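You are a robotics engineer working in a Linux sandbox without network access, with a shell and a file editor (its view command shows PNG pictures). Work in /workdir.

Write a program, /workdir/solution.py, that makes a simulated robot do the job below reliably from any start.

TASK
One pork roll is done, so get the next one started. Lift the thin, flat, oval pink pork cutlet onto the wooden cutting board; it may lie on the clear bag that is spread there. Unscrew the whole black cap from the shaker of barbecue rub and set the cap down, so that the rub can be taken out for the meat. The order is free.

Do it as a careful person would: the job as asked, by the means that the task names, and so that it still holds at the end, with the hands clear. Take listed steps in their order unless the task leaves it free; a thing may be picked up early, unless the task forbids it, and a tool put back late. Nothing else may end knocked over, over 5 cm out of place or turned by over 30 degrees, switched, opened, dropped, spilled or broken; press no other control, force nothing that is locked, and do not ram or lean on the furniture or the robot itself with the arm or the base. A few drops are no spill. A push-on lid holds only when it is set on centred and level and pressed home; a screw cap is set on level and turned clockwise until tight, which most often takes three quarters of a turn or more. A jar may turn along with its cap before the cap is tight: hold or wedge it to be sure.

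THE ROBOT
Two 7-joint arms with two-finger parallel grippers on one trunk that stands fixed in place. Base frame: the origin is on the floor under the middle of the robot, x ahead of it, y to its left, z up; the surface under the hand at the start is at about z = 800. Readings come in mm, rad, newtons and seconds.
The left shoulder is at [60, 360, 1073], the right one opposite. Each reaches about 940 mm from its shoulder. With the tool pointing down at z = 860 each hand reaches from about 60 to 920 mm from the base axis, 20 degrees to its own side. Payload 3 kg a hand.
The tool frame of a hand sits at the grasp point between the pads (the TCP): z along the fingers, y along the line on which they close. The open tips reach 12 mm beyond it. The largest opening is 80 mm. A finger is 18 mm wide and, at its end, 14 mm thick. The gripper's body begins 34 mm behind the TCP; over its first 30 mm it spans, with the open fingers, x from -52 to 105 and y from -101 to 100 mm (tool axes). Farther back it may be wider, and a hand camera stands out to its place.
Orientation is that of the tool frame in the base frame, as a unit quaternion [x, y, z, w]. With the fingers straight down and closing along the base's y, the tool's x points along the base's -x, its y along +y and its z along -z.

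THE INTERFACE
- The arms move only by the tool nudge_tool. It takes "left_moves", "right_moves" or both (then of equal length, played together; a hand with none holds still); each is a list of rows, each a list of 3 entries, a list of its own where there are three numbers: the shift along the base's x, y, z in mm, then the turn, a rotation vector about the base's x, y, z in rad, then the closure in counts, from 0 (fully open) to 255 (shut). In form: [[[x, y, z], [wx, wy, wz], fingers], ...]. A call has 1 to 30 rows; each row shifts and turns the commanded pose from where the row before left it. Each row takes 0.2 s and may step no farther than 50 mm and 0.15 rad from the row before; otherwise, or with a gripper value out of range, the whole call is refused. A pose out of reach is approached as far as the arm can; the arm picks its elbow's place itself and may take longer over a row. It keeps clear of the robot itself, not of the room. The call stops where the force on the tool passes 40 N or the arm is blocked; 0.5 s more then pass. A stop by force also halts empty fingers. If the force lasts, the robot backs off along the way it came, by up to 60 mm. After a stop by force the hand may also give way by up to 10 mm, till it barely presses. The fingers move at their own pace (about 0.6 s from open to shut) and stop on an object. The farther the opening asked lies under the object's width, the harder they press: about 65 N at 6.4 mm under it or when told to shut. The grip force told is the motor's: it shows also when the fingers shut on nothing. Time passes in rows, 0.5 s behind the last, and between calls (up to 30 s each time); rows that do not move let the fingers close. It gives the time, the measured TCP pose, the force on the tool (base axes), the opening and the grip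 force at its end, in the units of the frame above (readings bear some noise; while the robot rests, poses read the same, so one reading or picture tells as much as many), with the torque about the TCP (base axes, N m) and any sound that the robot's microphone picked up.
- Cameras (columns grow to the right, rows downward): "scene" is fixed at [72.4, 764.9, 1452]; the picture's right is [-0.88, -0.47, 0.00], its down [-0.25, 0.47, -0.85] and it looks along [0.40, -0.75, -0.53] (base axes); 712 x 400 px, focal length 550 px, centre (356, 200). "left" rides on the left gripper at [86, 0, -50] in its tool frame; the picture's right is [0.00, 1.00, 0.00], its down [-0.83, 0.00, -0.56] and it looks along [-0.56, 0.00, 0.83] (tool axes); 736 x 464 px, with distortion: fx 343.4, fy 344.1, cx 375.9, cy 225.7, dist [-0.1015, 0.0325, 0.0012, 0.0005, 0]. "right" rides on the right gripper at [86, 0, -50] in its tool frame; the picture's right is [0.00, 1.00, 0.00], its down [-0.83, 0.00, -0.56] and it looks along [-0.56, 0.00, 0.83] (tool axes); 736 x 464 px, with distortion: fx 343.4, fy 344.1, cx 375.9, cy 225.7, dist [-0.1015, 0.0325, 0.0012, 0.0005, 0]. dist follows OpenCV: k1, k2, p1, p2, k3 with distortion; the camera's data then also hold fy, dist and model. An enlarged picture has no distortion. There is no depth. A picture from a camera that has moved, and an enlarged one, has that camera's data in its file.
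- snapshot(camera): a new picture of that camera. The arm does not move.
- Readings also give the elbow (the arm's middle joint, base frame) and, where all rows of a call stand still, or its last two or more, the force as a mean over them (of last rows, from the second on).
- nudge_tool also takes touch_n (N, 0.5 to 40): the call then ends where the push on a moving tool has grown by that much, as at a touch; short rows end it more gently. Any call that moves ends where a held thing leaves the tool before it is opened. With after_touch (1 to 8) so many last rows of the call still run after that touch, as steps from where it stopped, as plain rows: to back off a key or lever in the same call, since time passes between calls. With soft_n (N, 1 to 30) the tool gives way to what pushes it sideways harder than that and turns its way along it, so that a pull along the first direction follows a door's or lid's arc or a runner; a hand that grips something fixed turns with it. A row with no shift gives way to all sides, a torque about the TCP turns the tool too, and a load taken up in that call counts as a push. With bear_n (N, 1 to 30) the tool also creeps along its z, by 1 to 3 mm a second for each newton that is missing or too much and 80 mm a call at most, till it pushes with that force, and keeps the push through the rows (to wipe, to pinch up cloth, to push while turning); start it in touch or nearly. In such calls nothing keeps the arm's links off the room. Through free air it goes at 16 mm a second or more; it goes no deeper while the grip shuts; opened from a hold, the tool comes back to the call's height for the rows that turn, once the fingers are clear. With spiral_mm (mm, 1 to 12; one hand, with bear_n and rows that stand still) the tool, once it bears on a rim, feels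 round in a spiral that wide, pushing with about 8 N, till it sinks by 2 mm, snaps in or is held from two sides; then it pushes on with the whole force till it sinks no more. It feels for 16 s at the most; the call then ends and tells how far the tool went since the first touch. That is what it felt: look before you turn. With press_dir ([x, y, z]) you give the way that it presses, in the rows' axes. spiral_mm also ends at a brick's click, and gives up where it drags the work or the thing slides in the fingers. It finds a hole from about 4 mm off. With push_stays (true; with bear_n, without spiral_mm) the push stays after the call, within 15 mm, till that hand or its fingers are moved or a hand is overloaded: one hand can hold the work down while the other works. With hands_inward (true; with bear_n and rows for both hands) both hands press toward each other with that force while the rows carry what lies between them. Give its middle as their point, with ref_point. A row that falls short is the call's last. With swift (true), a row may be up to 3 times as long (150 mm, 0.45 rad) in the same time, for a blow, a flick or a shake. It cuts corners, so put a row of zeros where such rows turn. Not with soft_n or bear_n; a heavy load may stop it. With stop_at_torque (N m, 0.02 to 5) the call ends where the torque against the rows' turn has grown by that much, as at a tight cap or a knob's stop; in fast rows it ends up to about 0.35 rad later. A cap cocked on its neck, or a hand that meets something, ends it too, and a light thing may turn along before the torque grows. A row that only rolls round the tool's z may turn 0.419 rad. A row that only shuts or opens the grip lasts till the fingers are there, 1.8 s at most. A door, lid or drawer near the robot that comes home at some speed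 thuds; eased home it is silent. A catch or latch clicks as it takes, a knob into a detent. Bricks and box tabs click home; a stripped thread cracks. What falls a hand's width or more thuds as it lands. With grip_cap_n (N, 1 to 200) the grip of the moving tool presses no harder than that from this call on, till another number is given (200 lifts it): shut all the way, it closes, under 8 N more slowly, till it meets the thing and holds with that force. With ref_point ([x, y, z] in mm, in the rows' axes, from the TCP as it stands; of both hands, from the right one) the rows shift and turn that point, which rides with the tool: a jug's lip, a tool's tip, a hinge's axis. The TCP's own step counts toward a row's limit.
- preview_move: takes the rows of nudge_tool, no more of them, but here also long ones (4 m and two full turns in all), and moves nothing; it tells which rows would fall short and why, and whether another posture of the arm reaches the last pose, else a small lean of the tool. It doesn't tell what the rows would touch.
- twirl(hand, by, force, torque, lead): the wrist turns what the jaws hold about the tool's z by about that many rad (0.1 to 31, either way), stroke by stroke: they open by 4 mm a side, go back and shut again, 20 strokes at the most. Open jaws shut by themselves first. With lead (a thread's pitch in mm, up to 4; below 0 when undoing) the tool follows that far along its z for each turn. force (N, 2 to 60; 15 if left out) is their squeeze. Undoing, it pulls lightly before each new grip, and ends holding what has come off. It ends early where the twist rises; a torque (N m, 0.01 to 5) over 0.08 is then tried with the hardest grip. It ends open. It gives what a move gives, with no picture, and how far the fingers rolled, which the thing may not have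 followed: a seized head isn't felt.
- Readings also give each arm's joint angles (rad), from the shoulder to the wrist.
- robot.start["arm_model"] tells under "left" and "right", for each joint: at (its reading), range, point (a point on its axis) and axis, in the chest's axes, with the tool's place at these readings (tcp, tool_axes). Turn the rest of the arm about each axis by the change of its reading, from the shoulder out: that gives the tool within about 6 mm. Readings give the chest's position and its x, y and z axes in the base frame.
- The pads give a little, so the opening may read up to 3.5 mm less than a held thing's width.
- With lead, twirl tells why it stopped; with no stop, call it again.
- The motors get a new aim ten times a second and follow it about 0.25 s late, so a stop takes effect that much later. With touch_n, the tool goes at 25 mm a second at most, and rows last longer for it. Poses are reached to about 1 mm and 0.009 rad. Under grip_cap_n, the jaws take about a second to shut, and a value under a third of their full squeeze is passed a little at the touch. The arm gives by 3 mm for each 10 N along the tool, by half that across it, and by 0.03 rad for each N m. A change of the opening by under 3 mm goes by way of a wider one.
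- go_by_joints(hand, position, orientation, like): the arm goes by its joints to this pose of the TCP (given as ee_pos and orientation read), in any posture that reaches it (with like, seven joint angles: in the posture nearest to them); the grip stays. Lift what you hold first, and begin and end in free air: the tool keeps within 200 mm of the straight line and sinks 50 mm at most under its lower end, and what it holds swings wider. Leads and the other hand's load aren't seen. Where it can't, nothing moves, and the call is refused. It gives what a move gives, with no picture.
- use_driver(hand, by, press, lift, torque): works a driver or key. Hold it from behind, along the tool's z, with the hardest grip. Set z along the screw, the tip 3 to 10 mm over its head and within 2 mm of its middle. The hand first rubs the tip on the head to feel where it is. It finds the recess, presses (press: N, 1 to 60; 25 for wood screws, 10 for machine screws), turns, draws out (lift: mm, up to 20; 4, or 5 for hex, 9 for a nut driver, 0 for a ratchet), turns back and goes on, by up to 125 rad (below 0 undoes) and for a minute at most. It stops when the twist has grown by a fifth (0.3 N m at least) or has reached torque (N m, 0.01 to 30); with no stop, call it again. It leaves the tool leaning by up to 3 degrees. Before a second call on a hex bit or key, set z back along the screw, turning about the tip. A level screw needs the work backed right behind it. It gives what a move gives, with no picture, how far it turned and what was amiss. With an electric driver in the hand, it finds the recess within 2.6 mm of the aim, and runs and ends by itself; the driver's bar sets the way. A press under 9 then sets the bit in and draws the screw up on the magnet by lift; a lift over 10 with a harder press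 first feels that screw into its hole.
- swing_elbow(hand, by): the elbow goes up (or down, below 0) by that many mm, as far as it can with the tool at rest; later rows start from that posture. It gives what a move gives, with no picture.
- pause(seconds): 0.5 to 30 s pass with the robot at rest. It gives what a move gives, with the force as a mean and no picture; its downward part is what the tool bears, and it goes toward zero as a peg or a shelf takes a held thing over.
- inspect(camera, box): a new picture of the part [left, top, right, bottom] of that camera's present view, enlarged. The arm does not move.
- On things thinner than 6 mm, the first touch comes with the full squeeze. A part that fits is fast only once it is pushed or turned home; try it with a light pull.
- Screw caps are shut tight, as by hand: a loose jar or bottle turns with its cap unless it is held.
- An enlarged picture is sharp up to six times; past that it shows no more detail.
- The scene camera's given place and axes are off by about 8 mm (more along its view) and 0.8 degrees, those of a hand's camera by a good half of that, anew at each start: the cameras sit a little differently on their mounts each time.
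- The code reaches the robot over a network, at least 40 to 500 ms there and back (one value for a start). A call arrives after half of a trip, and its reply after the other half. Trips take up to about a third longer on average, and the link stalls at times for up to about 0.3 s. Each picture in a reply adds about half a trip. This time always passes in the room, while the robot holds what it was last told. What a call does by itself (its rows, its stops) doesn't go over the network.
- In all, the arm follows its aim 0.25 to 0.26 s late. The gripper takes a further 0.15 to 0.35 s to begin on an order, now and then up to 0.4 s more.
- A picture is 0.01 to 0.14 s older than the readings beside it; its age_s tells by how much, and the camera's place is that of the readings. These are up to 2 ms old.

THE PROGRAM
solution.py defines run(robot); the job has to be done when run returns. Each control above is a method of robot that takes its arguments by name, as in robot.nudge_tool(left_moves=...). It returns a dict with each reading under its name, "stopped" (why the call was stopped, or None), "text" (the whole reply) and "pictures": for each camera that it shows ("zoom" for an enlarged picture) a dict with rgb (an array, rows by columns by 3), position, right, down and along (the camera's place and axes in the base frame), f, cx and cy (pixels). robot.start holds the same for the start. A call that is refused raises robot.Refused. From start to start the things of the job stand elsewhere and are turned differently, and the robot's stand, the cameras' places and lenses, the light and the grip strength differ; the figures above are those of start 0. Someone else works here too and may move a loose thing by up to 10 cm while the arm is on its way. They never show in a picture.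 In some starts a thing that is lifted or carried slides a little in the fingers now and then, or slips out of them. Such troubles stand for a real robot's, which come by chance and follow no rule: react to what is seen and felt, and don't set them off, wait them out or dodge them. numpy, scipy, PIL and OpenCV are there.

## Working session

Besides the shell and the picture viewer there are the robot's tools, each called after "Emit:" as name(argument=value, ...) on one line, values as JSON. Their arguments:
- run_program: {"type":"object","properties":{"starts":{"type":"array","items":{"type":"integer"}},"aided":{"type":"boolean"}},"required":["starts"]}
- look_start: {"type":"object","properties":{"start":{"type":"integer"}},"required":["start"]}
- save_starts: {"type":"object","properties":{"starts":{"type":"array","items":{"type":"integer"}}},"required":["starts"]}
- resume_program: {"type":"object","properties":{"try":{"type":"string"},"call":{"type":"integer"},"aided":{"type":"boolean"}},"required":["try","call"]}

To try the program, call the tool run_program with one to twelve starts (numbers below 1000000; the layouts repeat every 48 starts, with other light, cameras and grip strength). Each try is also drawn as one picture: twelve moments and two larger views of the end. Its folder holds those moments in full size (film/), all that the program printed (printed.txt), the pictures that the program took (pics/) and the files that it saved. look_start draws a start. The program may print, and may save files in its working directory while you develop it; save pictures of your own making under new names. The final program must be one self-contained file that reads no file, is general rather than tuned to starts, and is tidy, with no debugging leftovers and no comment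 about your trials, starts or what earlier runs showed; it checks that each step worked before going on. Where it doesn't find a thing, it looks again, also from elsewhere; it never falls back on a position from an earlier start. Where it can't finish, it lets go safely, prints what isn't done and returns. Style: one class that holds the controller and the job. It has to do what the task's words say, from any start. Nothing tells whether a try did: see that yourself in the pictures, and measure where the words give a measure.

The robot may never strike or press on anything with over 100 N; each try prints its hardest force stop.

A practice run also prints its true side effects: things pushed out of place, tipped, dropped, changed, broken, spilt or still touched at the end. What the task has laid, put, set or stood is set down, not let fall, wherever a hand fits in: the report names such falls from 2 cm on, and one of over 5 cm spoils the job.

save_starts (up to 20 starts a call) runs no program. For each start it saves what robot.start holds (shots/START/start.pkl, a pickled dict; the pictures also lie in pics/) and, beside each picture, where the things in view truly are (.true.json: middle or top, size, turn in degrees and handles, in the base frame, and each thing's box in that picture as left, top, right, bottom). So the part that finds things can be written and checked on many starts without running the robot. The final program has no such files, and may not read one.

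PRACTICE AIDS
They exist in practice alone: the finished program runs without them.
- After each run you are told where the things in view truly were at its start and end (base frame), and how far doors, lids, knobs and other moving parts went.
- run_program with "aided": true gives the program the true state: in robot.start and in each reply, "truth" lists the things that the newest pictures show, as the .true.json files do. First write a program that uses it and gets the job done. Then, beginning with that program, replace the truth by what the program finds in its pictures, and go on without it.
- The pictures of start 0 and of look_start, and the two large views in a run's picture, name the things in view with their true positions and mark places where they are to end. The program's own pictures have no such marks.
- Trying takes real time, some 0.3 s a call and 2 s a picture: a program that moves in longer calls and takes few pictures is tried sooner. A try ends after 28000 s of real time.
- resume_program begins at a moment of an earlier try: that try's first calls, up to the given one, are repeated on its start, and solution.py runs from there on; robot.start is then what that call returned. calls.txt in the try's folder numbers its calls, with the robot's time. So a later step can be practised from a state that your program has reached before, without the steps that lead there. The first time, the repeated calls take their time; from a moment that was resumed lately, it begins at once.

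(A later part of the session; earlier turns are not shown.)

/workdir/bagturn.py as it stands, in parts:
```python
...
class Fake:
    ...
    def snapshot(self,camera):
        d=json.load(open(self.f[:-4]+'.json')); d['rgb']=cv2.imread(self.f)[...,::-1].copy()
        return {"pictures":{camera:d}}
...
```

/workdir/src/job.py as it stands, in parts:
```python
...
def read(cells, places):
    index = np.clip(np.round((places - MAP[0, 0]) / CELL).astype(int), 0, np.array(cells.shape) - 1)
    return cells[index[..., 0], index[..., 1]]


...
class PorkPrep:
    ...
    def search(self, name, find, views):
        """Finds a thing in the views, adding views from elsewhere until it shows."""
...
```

```bash
cd /workdir; sed -n 445,548p solution.py
```

```text
        return found

    # The cutlet

    def move_cutlet(self):
        close = []
        while True:
            views = self.survey(STATIONS + FAR_STATIONS)
            board = self.search("cutting board", find_board, views)
            cutlet = find_cutlet(close, board) or self.search("cutlet", lambda some: find_cutlet(some, board), views)
            if board["inside"][cutlet["patch"]].min() > 5:
                return
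            if len(self.meat_places) == 8:
                raise RuntimeError("it could not be picked up and carried")
            self.meat_places.append(cutlet["place"])
            self.shaker = find_shaker(views + close)
            hand, spot, yaw = self.plan_carry(cutlet, board)
            self.park(OTHER[hand])
            place = self.approach(hand, cutlet["place"], yaw, board)
            if place is not None and self.pinch(hand, place, board):
                self.carry(hand, spot, HOVER if self.shaker_between(place, spot, yaw) else CARRY)
            self.grip(hand, PINCH_OPENING)
            self.rise(hand)
            self.grip(hand, OPEN)
            close = [self.look(hand)]

    def shaker_gap(self, place, yaw):
        """The room between the shaker and a hand that points down at a place."""
        return np.inf if self.shaker is None else np.min(hand_gap(self.shaker, place, yaw)) - CAP_RADIUS

    def shaker_between(self, place, spot, yaw):
        """Whether the hand or the cutlet would brush the shaker on a low, straight way."""
        way = np.linspace(place, spot, 30)[2:]
        return self.shaker is not None and (self.shaker_gap(way, yaw) < 12
                                            or length(way - self.shaker).min() < CAP_RADIUS + CUTLET_SIZE[1] / 2)

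    def plan_carry(self, cutlet, board):
        """The hand, a free spot on the board, and a yaw that keeps the hand off the shaker."""
        place = cutlet["place"]
        plans = []
        for hand in SIDE:
            distance = length(MAP - self.shoulder(hand))
            merit = np.minimum(board["room"], 110) - 0.15 * distance - 1000 * (self.reach(hand, MAP) < 0)
            spot = MAP.reshape(-1, 2)[merit.argmax()].astype(float)
            if read(board["room"], spot) < 55 or self.reach(hand, place) < 0:
                continue
            for turn in np.radians(np.arange(0, 360, 10)):
                yaw = cutlet["axis"] + turn
                twist = max(abs(self.twist(hand, place, yaw)), abs(self.twist(hand, spot, yaw)))
                gap = self.shaker_gap(place, yaw)
                if twist < 2.6 and gap > 12:
                    cost = (60 * abs(np.sin(turn)) + 4 * max(0, 35 - gap) + 150 * self.shaker_between(place, spot, yaw)
                            + 5 * twist - merit.max())
                    plans.append((cost, hand, spot, yaw))
        if not plans:
            raise RuntimeError("no hand can take it to a free place on the board")
        return min(plans, key=lambda plan: plan[0])[1:]

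    def approach(self, hand, place, yaw, board):
        """Comes down over the cutlet, looking on the way; gives its place, or None if things have moved."""
        for height in (HOVER, TABLE + 200, TABLE + 135):
            self.go(hand, at(place, height), yaw)
            views = [self.look(hand)]
            shaker, cutlet = find_shaker(views), find_cutlet(views, board)
            if shaker is not None:
                self.shaker = shaker
            if cutlet is None or length(cutlet["place"] - place) > 25 or self.shaker_gap(cutlet["place"], yaw) < 5:
                return None
            place = cutlet["place"]
        return place

    def pinch(self, hand, place, board):
        """Presses on the cutlet's middle, gathers a fold and lifts it; tells whether it came along."""
        base = BOARD_TOP if read(board["inside"], place) > -45 else TABLE
        self.opening[hand] = PINCH_OPENING
        if self.move(hand, at(place, base + 42), step=5, touch_n=4):
            return False
        self.move(hand, at(place, TABLE + 10), step=3, touch_n=3)
        self.grip(hand, PINCH_OPENING, 3, bear_n=30)
        for _ in range(3):
            self.grip(hand, 0, 4, bear_n=30, grip_cap_n=25)
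            if self.width(hand) < 1.6:
                break
        if not self.move(hand, at(place, CARRY + 10), step=10) and self.holds_cutlet(hand):
            return True
        self.move(hand, at(place, base + 26), step=4, touch_n=3)
        return False

    def holds_cutlet(self, hand):
        """Whether the hand bears the cutlet's weight."""
        self.call("pause", seconds=3)
        return -self.force(hand)[2] > CUTLET_WEIGHT / 2

    def carry(self, hand, spot, height):
        """Takes the cutlet over the spot, lowers it and lets its fold spread; ends early if it slips out."""
        here = self.position(hand)
        for goal in (at(here, height), at(spot, height), at(spot, CARRY)):
            if length(goal - self.position(hand)) > 5 and self.move(hand, goal, step=25):
                return
        self.move(hand, at(spot, LAY), step=5, touch_n=4)
        self.grip(hand, UNFOLD_OPENING, 2)

    # The cap
```

```bash
cd /workdir; d=runs/039_start254157; ls $d $d/film; python3 - <<'E'
from PIL import Image, ImageDraw
d='runs/039_start254157/pics/'
n=['019_left','022_left','024_left','037_left','050_left','055_left','057_left','060_left','078_left']
W,H=552,348
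im=Image.new('RGB',(W*3,H*3))
for i,k in enumerate(n):
    a=Image.open(d+k+'.png').convert('RGB').resize((W,H))
    ImageDraw.Draw(a).text((5,5),k,fill=(255,255,0))
    im.paste(a,((i%3)*W,(i//3)*H))
im.save('/tmp/m254157.png')
E
```

```text
runs/039_start254157:
calls.txt
film
film.png
pics
printed.txt
solution.py

runs/039_start254157/film:
00_0s.png
01_23s.png
02_35s.png
03_56s.png
04_83s.png
05_106s.png
06_121s.png
07_149s.png
08_181s.png
09_214s.png
10_239s.png
11_277s.png
```

View /tmp/m254157.png

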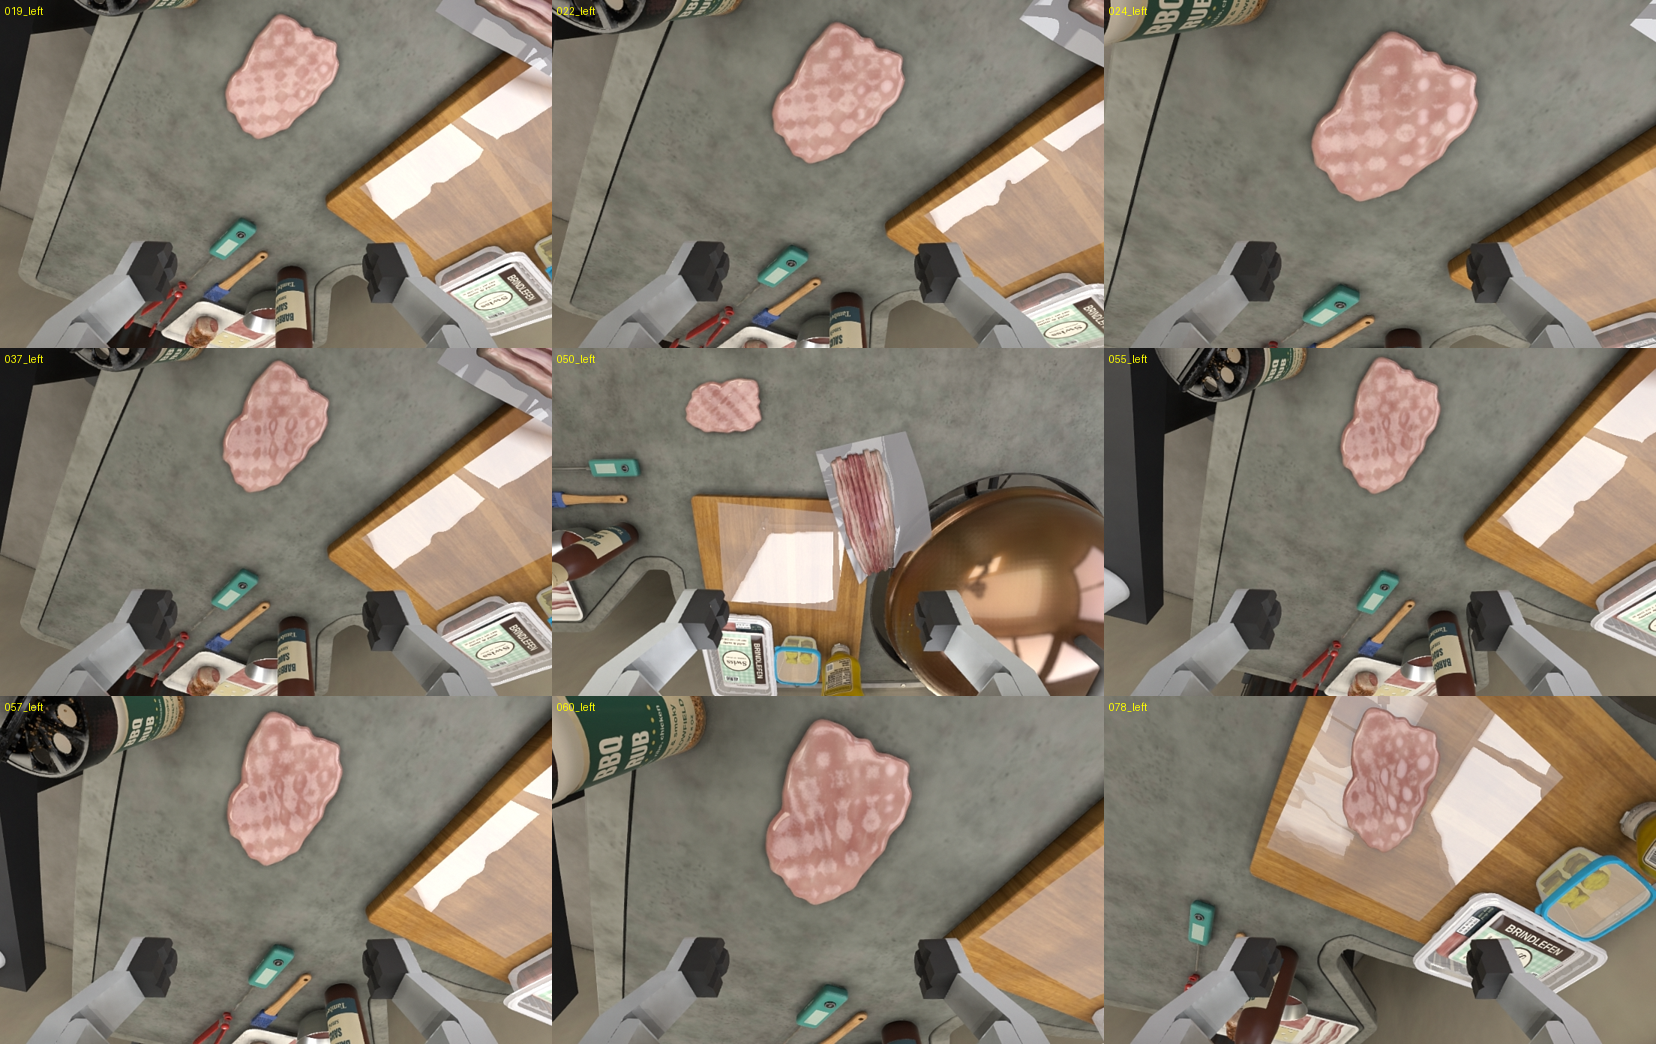

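```bash
cd /workdir; sed -n 285,347p solution.py; python3 - <<'E'
import glob,re
for d in sorted(glob.glob('runs/038_*')+glob.glob('runs/039_*')):
    try: L=[l.split() for l in open(d+'/calls.txt') if l.strip()]
    except Exception as e: print(d,e); continue
    names=[l[3] for l in L]; t=[float(l[1]) for l in L]
    # approach = nudge,snapshot three times in a row, followed by nudges
    s=''.join({'nudge_tool':'n','snapshot':'s','pause':'P','go_by_joints':'J','twirl':'T'}.get(n,'?') for n in names)
    print(d[5:], len(L), s)
E
```

```text
    # Readings and moves

    def call(self, control, **arguments):
        reply = getattr(self.robot, control)(**arguments)
        self.state.update(reply)
        return reply

    def position(self, hand):
        return np.array(self.state[hand + "_ee_pos"], float)

    def width(self, hand):
        return self.state[hand + "_gripper_width"]

    def shoulder(self, hand):
        return np.add(self.model[hand]["point"][0], self.state["chest position"])[:2]

    def reach(self, hand, place):
        """How far a place is inside the ring that the hand reaches when it points down."""
        distance = length(place - self.shoulder(hand))
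        return np.minimum(distance - REACH[0], REACH[1] - distance)

    def twist(self, hand, place, yaw):
        """How far the wrist is from the middle of its range at this yaw."""
        middle = bearing(np.asarray(place)[:2] - self.shoulder(hand)) - SIDE[hand] * np.pi / 4
        return (yaw - middle + np.pi) % (2 * np.pi) - np.pi

    def angles(self, hand):
        """The hand's yaw and pitch."""
        _, closing, fingers = Rotation.from_quat(self.state[hand + "_orientation"]).as_matrix().T
        yaw = bearing(closing) - np.pi / 2
        return yaw, np.arctan2(-fingers[:2] @ unit(yaw), -fingers[2])

    def row(self, hand, shift=NONE, turn=NONE):
        return [[float(v) for v in shift], [float(v) for v in turn], round(255 * (1 - self.opening[hand] / OPEN))]

    def play(self, hand, rows, **options):
        """Runs rows; gives the reason if they were stopped."""
        for first in range(0, len(rows), 30):
            stopped = self.call("nudge_tool", **{hand + "_moves": rows[first:first + 30]}, **options)["stopped"]
            if stopped:
                return stopped
        return None

    def grip(self, hand, opening, rows=1, **options):
        self.opening[hand] = opening
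        return self.play(hand, [self.row(hand)] * rows, **options)

    def move(self, hand, goal, yaw=None, pitch=0.0, step=45.0, **options):
        """Goes straight to a goal, turning to an attitude if one is given; gives the reason if stopped."""
        start = self.position(hand)
        first = last = np.array(self.angles(hand))
        if yaw is not None:
            swing = bearing(goal[:2] - self.shoulder(hand)) - bearing(start[:2] - self.shoulder(hand))
            last = np.array([first[0] + swing + self.twist(hand, goal, yaw) - self.twist(hand, start, first[0]), pitch])
        count = int(max(length(goal - start) / step, length(last - first) / 0.13)) + 1
        poses = [attitude(*angles) for angles in np.linspace(first, last, count + 1)]
        if yaw is not None:
            poses[0] = Rotation.from_quat(self.state[hand + "_orientation"])
        turns = [(after * before.inv()).as_rotvec() for before, after in zip(poses, poses[1:])]
        return self.play(hand, [self.row(hand, (goal - start) / count, turn) for turn in turns], **options)

    def go(self, hand, goal, yaw=None, pitch=0.0, **options):
        """A move through free air, which has to arrive."""
038_start127623 124 nnssnnssnnssnnsnsnsnnnnnPnnnnnnsnnssnnssnnssnnssnnssnJnsnsnsnsnsnsnsnsnnnnnnnnnnnnnnnnnnnnnnnnnnnnnnnnnnnnnnnnnnnnsnsnnnnnnJ
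038_start141096 127 nnssnnssnnnssnnsnsnsnnnnnPnnnnnnsnnssnnnssnnssnnssnnssnJnsnsnsnsnsnsnsnsnnnnnnnnnnnnnnnnnnnnnnnnnnnnnnnnnnnnnnnnnnnnnsnsnnnnnnJ
038_start160195 125 nnssnnssnnssnnsnsnsnnnnnPnnnnnnsnnssnnssnnssnnssnnssnJnsnsnsnsnsnsnsnsnnnnnnnnnnnnnnnnnnnnnnnnnnnnnnnnnnnnnnnnnnnnnsnsnnnnnnJ
038_start266400 132 nnssnnssnnnssnnnsnsnnsnnnnnPnnnnnnsnnnssnnnssnnnssnnnssnnssnnJnsnsnsnsnsnsnsnsnnnnnnnnnnnnnnnnnnnnnnnnnnnnnnnnnnnnnnnnnnnnsnsnnnnnnJ
038_start308214 134 nnssnnnssnnnssnnnsnsnsnnnnnPnnnnnnsnnssnnnnssnnnssnnssnnnssnJnnsnsnsnsnsnsnsnsnnnnnnnnnnnnnnnnnnnnnnnnnnnnnnnnnnnnnnnnnnnnnsnsnnnnnnnJ
038_start452126 126 nnssnnssnnssnnsnsnsnnnnnPnnnnnnsnnnssnnssnnssnnnssnnssnJnsnsnsnsnsnsnsnsnnnnnnnnnnnnnnnnnnnnnnnnnnnnnnnnnnnnnnnnnnnnsnsnnnnnnJ
038_start630450 132 nnssnnssnnssnnnnsnsnsnnnnnPnnnnnnsnnnssnnssnnnssnnnssnnnssnnJnsnsnsnsnsnsnsnsnnnnnnnnnnnnnnnnnnnnnnnnnnnnnnnnnnnnnnnnnnnnsnsnnnnnnnJ
038_start656444 125 nnssnnssnnssnnsnsnsnnnnnPnnnnnnsnnssnnssnnssnnssnnssnJnsnsnsnsnsnsnsnsnnnnnnnnnnnnnnnnnnnnnnnnnnnnnnnnnnnnnnnnnnnnnsnsnnnnnnJ
038_start755143 125 nnssnnssnnssnnsnsnsnnnnnPnnnnnnsnnssnnssnnssnnssnnssnJnsnsnsnsnsnsnsnsnnnnnnnnnnnnnnnnnnnnnnnnnnnnnnnnnnnnnnnnnnnnnsnsnnnnnnJ
038_start854789 127 nnssnnssnnnssnnsnsnsnnnnnPnnnnnnsnnssnnssnnssnnssnnnssnJnnsnsnsnsnsnsnsnsnnnnnnnnnnnnnnnnnnnnnnnnnnnnnnnnnnnnnnnnnnnnsnsnnnnnnJ
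038_start864405 123 nnssnnnssnnssnnsnsnsnnnnnPnnnnnnsnnssnnssnnssnnssnnssnJnsnsnsnsnsnsnsnsnnnnnnnnnnnnnnnnnnnnnnnnnnnnnnnnnnnnnnnnnnsnsnnnnnnJ
038_start874811 126 nnssnnssnnssnnsnsnsnnnnnPnnnnnnsnnssnnssnnssnnnssnnnssnJnsnsnsnsnsnsnsnsnnnnnnnnnnnnnnnnnnnnnnnnnnnnnnnnnnnnnnnnnnnnsnsnnnnnnJ
039_start216260 126 nnssnnssnnssnnnsnsnsnnnnnPnnnnnnsnnnssnnssnnssnnssnnssnJnsnsnsnsnsnsnsnsnnnnnnnnnnnnnnnnnnnnnnnnnnnnnnnnnnnnnnnnnnnnsnsnnnnnnJ
039_start254157 158 nnssnnssnnssnnnsnsnsnnnnnnnnnsnnssnnssnnssnnsnsnsnnnnnnPnnnnnnsnnssnnssnnnssnnnssnnssnJnsnsnsnsnsnsnsnsnnnnnnnnnnnnnnnnnnnnnnnnnnnnnnnnnnnnnnnnnnnnnsnsnnnnnnJ
039_start436922 125 nnssnnssnnssnnsnsnsnnnnnPnnnnnnsnnssnnssnnssnnssnnssnJnsnsnsnsnsnsnsnsnnnnnnnnnnnnnnnnnnnnnnnnnnnnnnnnnnnnnnnnnnnnnsnsnnnnnnJ
039_start568792 125 nnssnnssnnssnnsnsnsnnnnnPnnnnnnsnnssnnssnnssnnssnnssnJnsnsnsnsnsnsnsnsnnnnnnnnnnnnnnnnnnnnnnnnnnnnnnnnnnnnnnnnnnnnnsnsnnnnnnJ
039_start596620 126 nnssnnssnnssnnsnsnsnnnnnPnnnnnnsnnssnnssnnssnnnssnnssnJnnsnsnsnsnsnsnsnsnnnnnnnnnnnnnnnnnnnnnnnnnnnnnnnnnnnnnnnnnnnnsnsnnnnnnJ
039_start636281 129 nnssnnnssnnssnnnsnsnsnnnnnPnnnnnnsnnssnnssnnssnnnssnnnssnJnsnsnsnsnsnsnsnsnnnnnnnnnnnnnnnnnnnnnnnnnnnnnnnnnnnnnnnnnnnnnsnsnnnnnnJ
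039_start677146 130 nnssnnnssnnssnnnsnsnsnnnnnPnnnnnnsnnnssnnssnnssnnnnssnnssnJnnsnsnsnsnsnsnsnsnnnnnnnnnnnnnnnnnnnnnnnnnnnnnnnnnnnnnnnnnnnnsnsnnnnnnJ
039_start717809 125 nnssnnssnnssnnsnsnsnnnnnPnnnnnnsnnssnnssnnssnnssnnssnJnsnsnsnsnsnsnsnsnnnnnnnnnnnnnnnnnnnnnnnnnnnnnnnnnnnnnnnnnnnnnsnsnnnnnnJ
039_start783199 126 nnssnnssnnssnnsnsnsnnnnnPnnnnnnsnnssnnnssnnssnnssnnssnJnsnsnsnsnsnsnsnsnnnnnnnnnnnnnnnnnnnnnnnnnnnnnnnnnnnnnnnnnnnnnsnsnnnnnnJ
039_start858204 127 nnssnnssnnssnnsnsnsnnnnnPnnnnnnsnnssnnssnnnssnnssnnssnnJnnsnsnsnsnsnsnsnsnnnnnnnnnnnnnnnnnnnnnnnnnnnnnnnnnnnnnnnnnnnnsnsnnnnnnJ
039_start881769 126 nnssnnssnnssnnsnsnsnnnnnPnnnnnnnsnnssnnssnnssnnssnnssnJnsnsnsnsnsnsnsnsnnnnnnnnnnnnnnnnnnnnnnnnnnnnnnnnnnnnnnnnnnnnnsnsnnnnnnJ
039_start936998 127 nnssnnssnnssnnsnsnsnnnnnPnnnnnnsnnssnnssnnssnnnssnnnssnnJnsnsnsnsnsnsnsnsnnnnnnnnnnnnnnnnnnnnnnnnnnnnnnnnnnnnnnnnnnnnsnsnnnnnnJ
```

```bash
cd /workdir; cat build.sh; cp solution.py /tmp/solution_final.py; cat > solution.py <<'E'
def run(robot):
    print("stopped:", robot.start.get("stopped"))
    print(robot.start.get("text"))
    robot.snapshot(camera="left")
    robot.snapshot(camera="scene")
E
```

```text
#!/bin/bash
cd /workdir; if [ "$1" = final ]; then cp src/job.py solution.py; else cat src/job.py src/debug.py $@ > solution.py; fi; python3 -c "import ast;ast.parse(open('solution.py').read())"
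```

Emit:
resume_program(try="039_start254157", call=25)

```text
start 254157: the program ran to its end; ended at 50 s after 2 calls; force stops 0; side effects: none; picture: runs/040_start254157/film.png
truly, at the start (base frame, mm): pounded pork cutlet middle [499.0, 254.0, 804.0]; cutting board top [940.0, 337.0, 820.0], turned -90.0 degrees; barbecue rub shaker middle [355.0, 271.0, 865.0], turned -6.0 degrees; shaker flap middle [361.0, 268.0, 947.0], turned to 62.0 degrees (shut 0.0, open 130.0); sauce flip lid middle [759.0, -30.0, 991.0], turned to -0.0 degrees (shut 0.0, open 150.0); black sifter cap middle [355.0, 271.0, 925.0], turned -6.0 degrees; barbecue sauce bottle middle [760.0, -30.0, 893.0], turned -90.0 degrees; button middle [605.0, 20.0, 817.0], slid to -0.0 (shut 0.0, open 2.0); probe thermometer middle [605.0, -65.0, 808.0], turned -90.0 degrees; pastry brush middle [675.0, -110.0, 806.0], turned -90.0 degrees; steel sauce bowl middle [790.0, -135.0, 826.0], turned -90.0 degrees
truly, at the end (base frame, mm): pounded pork cutlet middle [492.0, 248.0, 804.0]; cutting board top [940.0, 337.0, 820.0], turned -90.0 degrees; barbecue rub shaker middle [355.0, 271.0, 865.0], turned -6.0 degrees; black sifter cap middle [355.0, 271.0, 925.0], turned -6.0 degrees; shaker flap middle [361.0, 268.0, 947.0], turned to 62.0 degrees (shut 0.0, open 130.0); button middle [605.0, 20.0, 817.0], slid to -0.0 (shut 0.0, open 2.0); probe thermometer middle [605.0, -65.0, 808.0], turned -90.0 degrees; clear zip bag middle [817.0, 337.0, 820.0]; slab of sliced bacon middle [704.0, 524.0, 826.0]; bacon wrapper middle [696.0, 548.0, 818.0]; barbecue sauce bottle middle [760.0, -30.0, 893.0], turned -90.0 degrees; sauce flip lid middle [759.0, -30.0,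 991.0], turned to -0.0 degrees (shut 0.0, open 150.0); pastry brush middle [675.0, -110.0, 806.0], turned -90.0 degrees
truly, parts that move: shaker flap turns from 0 (shut) to 130 (open) degrees: 62 at the start, 62 to 62 on the way, 62 at the end; sauce flip lid turns from 0 (shut) to 150 (open) degrees: -0 at the start, -0 to -0 on the way, -0 at the end; button slides from 0 (shut) to 2 (open) mm: -0 at the start, -0 to -0 on the way, -0 at the end
stopped: stopped in row 8 (left hand): the held thing left the tool; the commanded pose is now the measured one
clock: 49.7
left_ee_pos: [492.3, 250.0, 854.2]
left_orientation: [0.435, 0.9, -0.001, -0.002]
left_contact_force: [-0.3, 0.5, -0.8]
left_moment: [0.02, -0.01, 0.02]
left_gripper_width: 0.2
left_grip_force: 51.2
left_joint angles: [0.119, 0.134, 0.124, 2.576, -0.038, 0.438, -0.623]
left_elbow: [181.7, 335.1, 1374.9]
right_ee_pos: [399.6, -519.5, 1221.6]
right_orientation: [-0.001, 1.0, -0.003, 0.003]
right_contact_force: [-0.4, -1.7, 0.1]
right_moment: [0.04, -0.05, 0.01]
right_gripper_width: 80.1
right_grip_force: 0.1
right_joint angles: [0.136, -0.649, -0.414, 2.238, -0.251, 1.506, -0.187]
right_elbow: [-66.2, -412.5, 1370.4]
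left joints allow a turn about the tool's z of: [3.142, -2.793]
chest position: [-0.4, 0.1, 1073.0]
chest axes: [[1.0, 0.0, 0.0004], [0.0, 1.0, 0.0], [-0.0004, 0.0, 1.0]]
stopped in row 8 (left hand): the held thing left the tool; the commanded pose is now the measured one
```

```bash
cd /workdir; cp /tmp/solution_final.py solution.py; md5sum solution.py src/job.py; ls -t runs | head -3
```

```text
7e366923353a0015e373cc449726afa4  solution.py
7e366923353a0015e373cc449726afa4  src/job.py
040_start254157
039_start254157
039_start783199
```

View /workdir/runs/040_start254157/film.png

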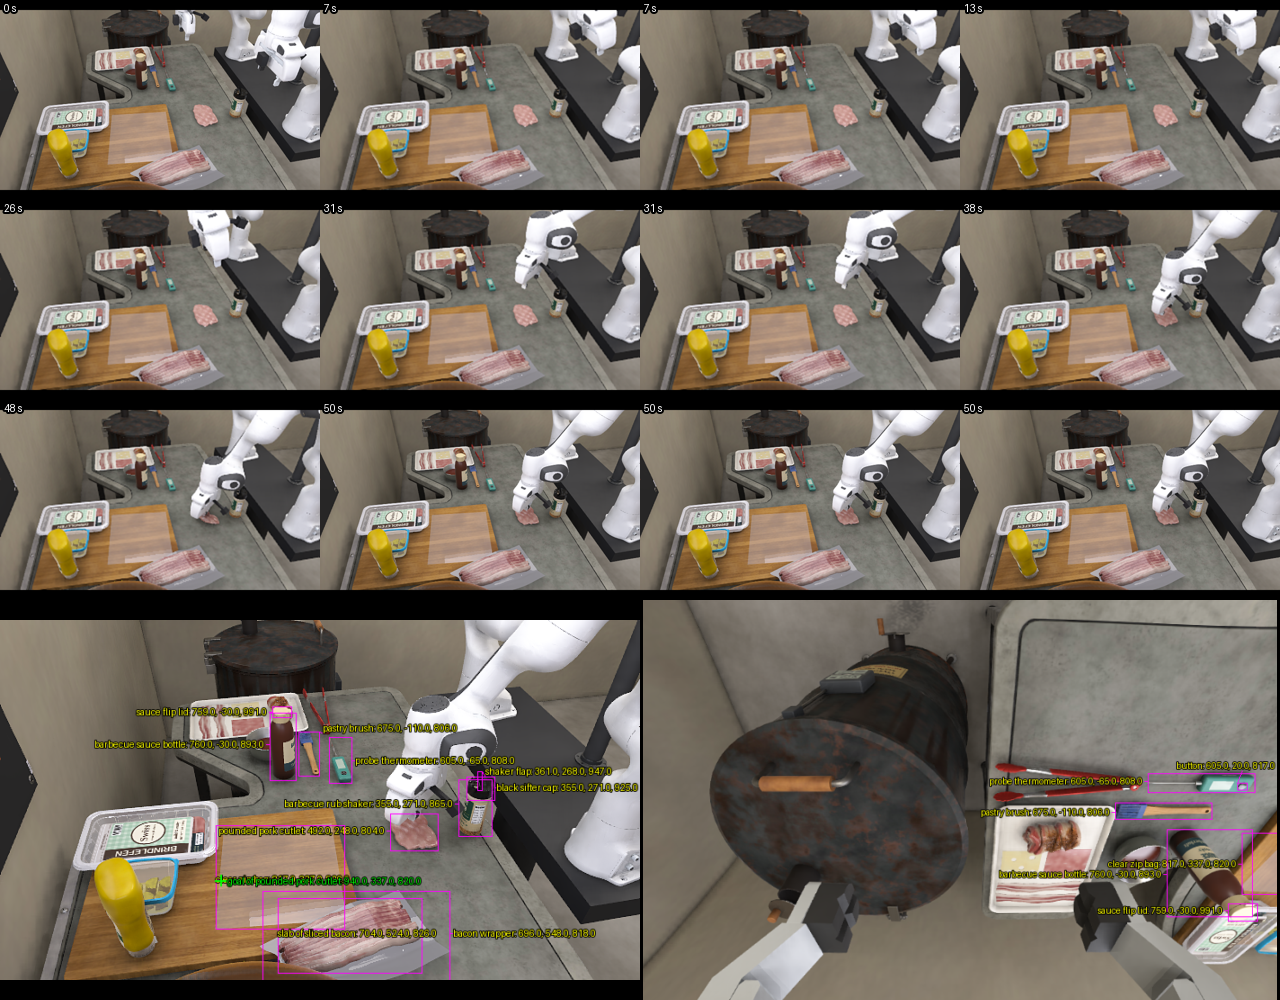

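```bash
cd /workdir; ls runs/040_start254157/pics; python3 - <<'E'
import glob
# the previous version's tries: look for lifts that were stopped (approach, then no pause before the next picture)
import re
for d in sorted(glob.glob('runs/03[3-9]_*')):
    try: L=[l.split() for l in open(d+'/calls.txt') if l.strip()]
    except Exception: continue
    s=''.join({'nudge_tool':'n','snapshot':'s','pause':'P','go_by_joints':'J','twirl':'T'}.get(l[3],'?') for l in L)
    head=s.split('J')[0]
    if re.search(r'sn{8,}s',head) or s.count('P')!=1: print(d,len(L),s[:110])
E
python3 -c "import ast;ast.parse(open('/workdir/solution.py').read());print('ok')"; cmp solution.py runs/039_start254157/solution.py && echo same_as_tested
```

```text
033_left.json
033_left.png
034_scene.json
034_scene.png
runs/033_start907152 35 nnssnnssnnssnnsnsnsnnnnnPnsnsnsPsns
runs/039_start254157 158 nnssnnssnnssnnnsnsnsnnnnnnnnnsnnssnnssnnssnnsnsnsnnnnnnPnnnnnnsnnssnnssnnnssnnnssnnssnJnsnsnsnsnsnsnsnsnnnnnnn
ok
same_as_tested
```

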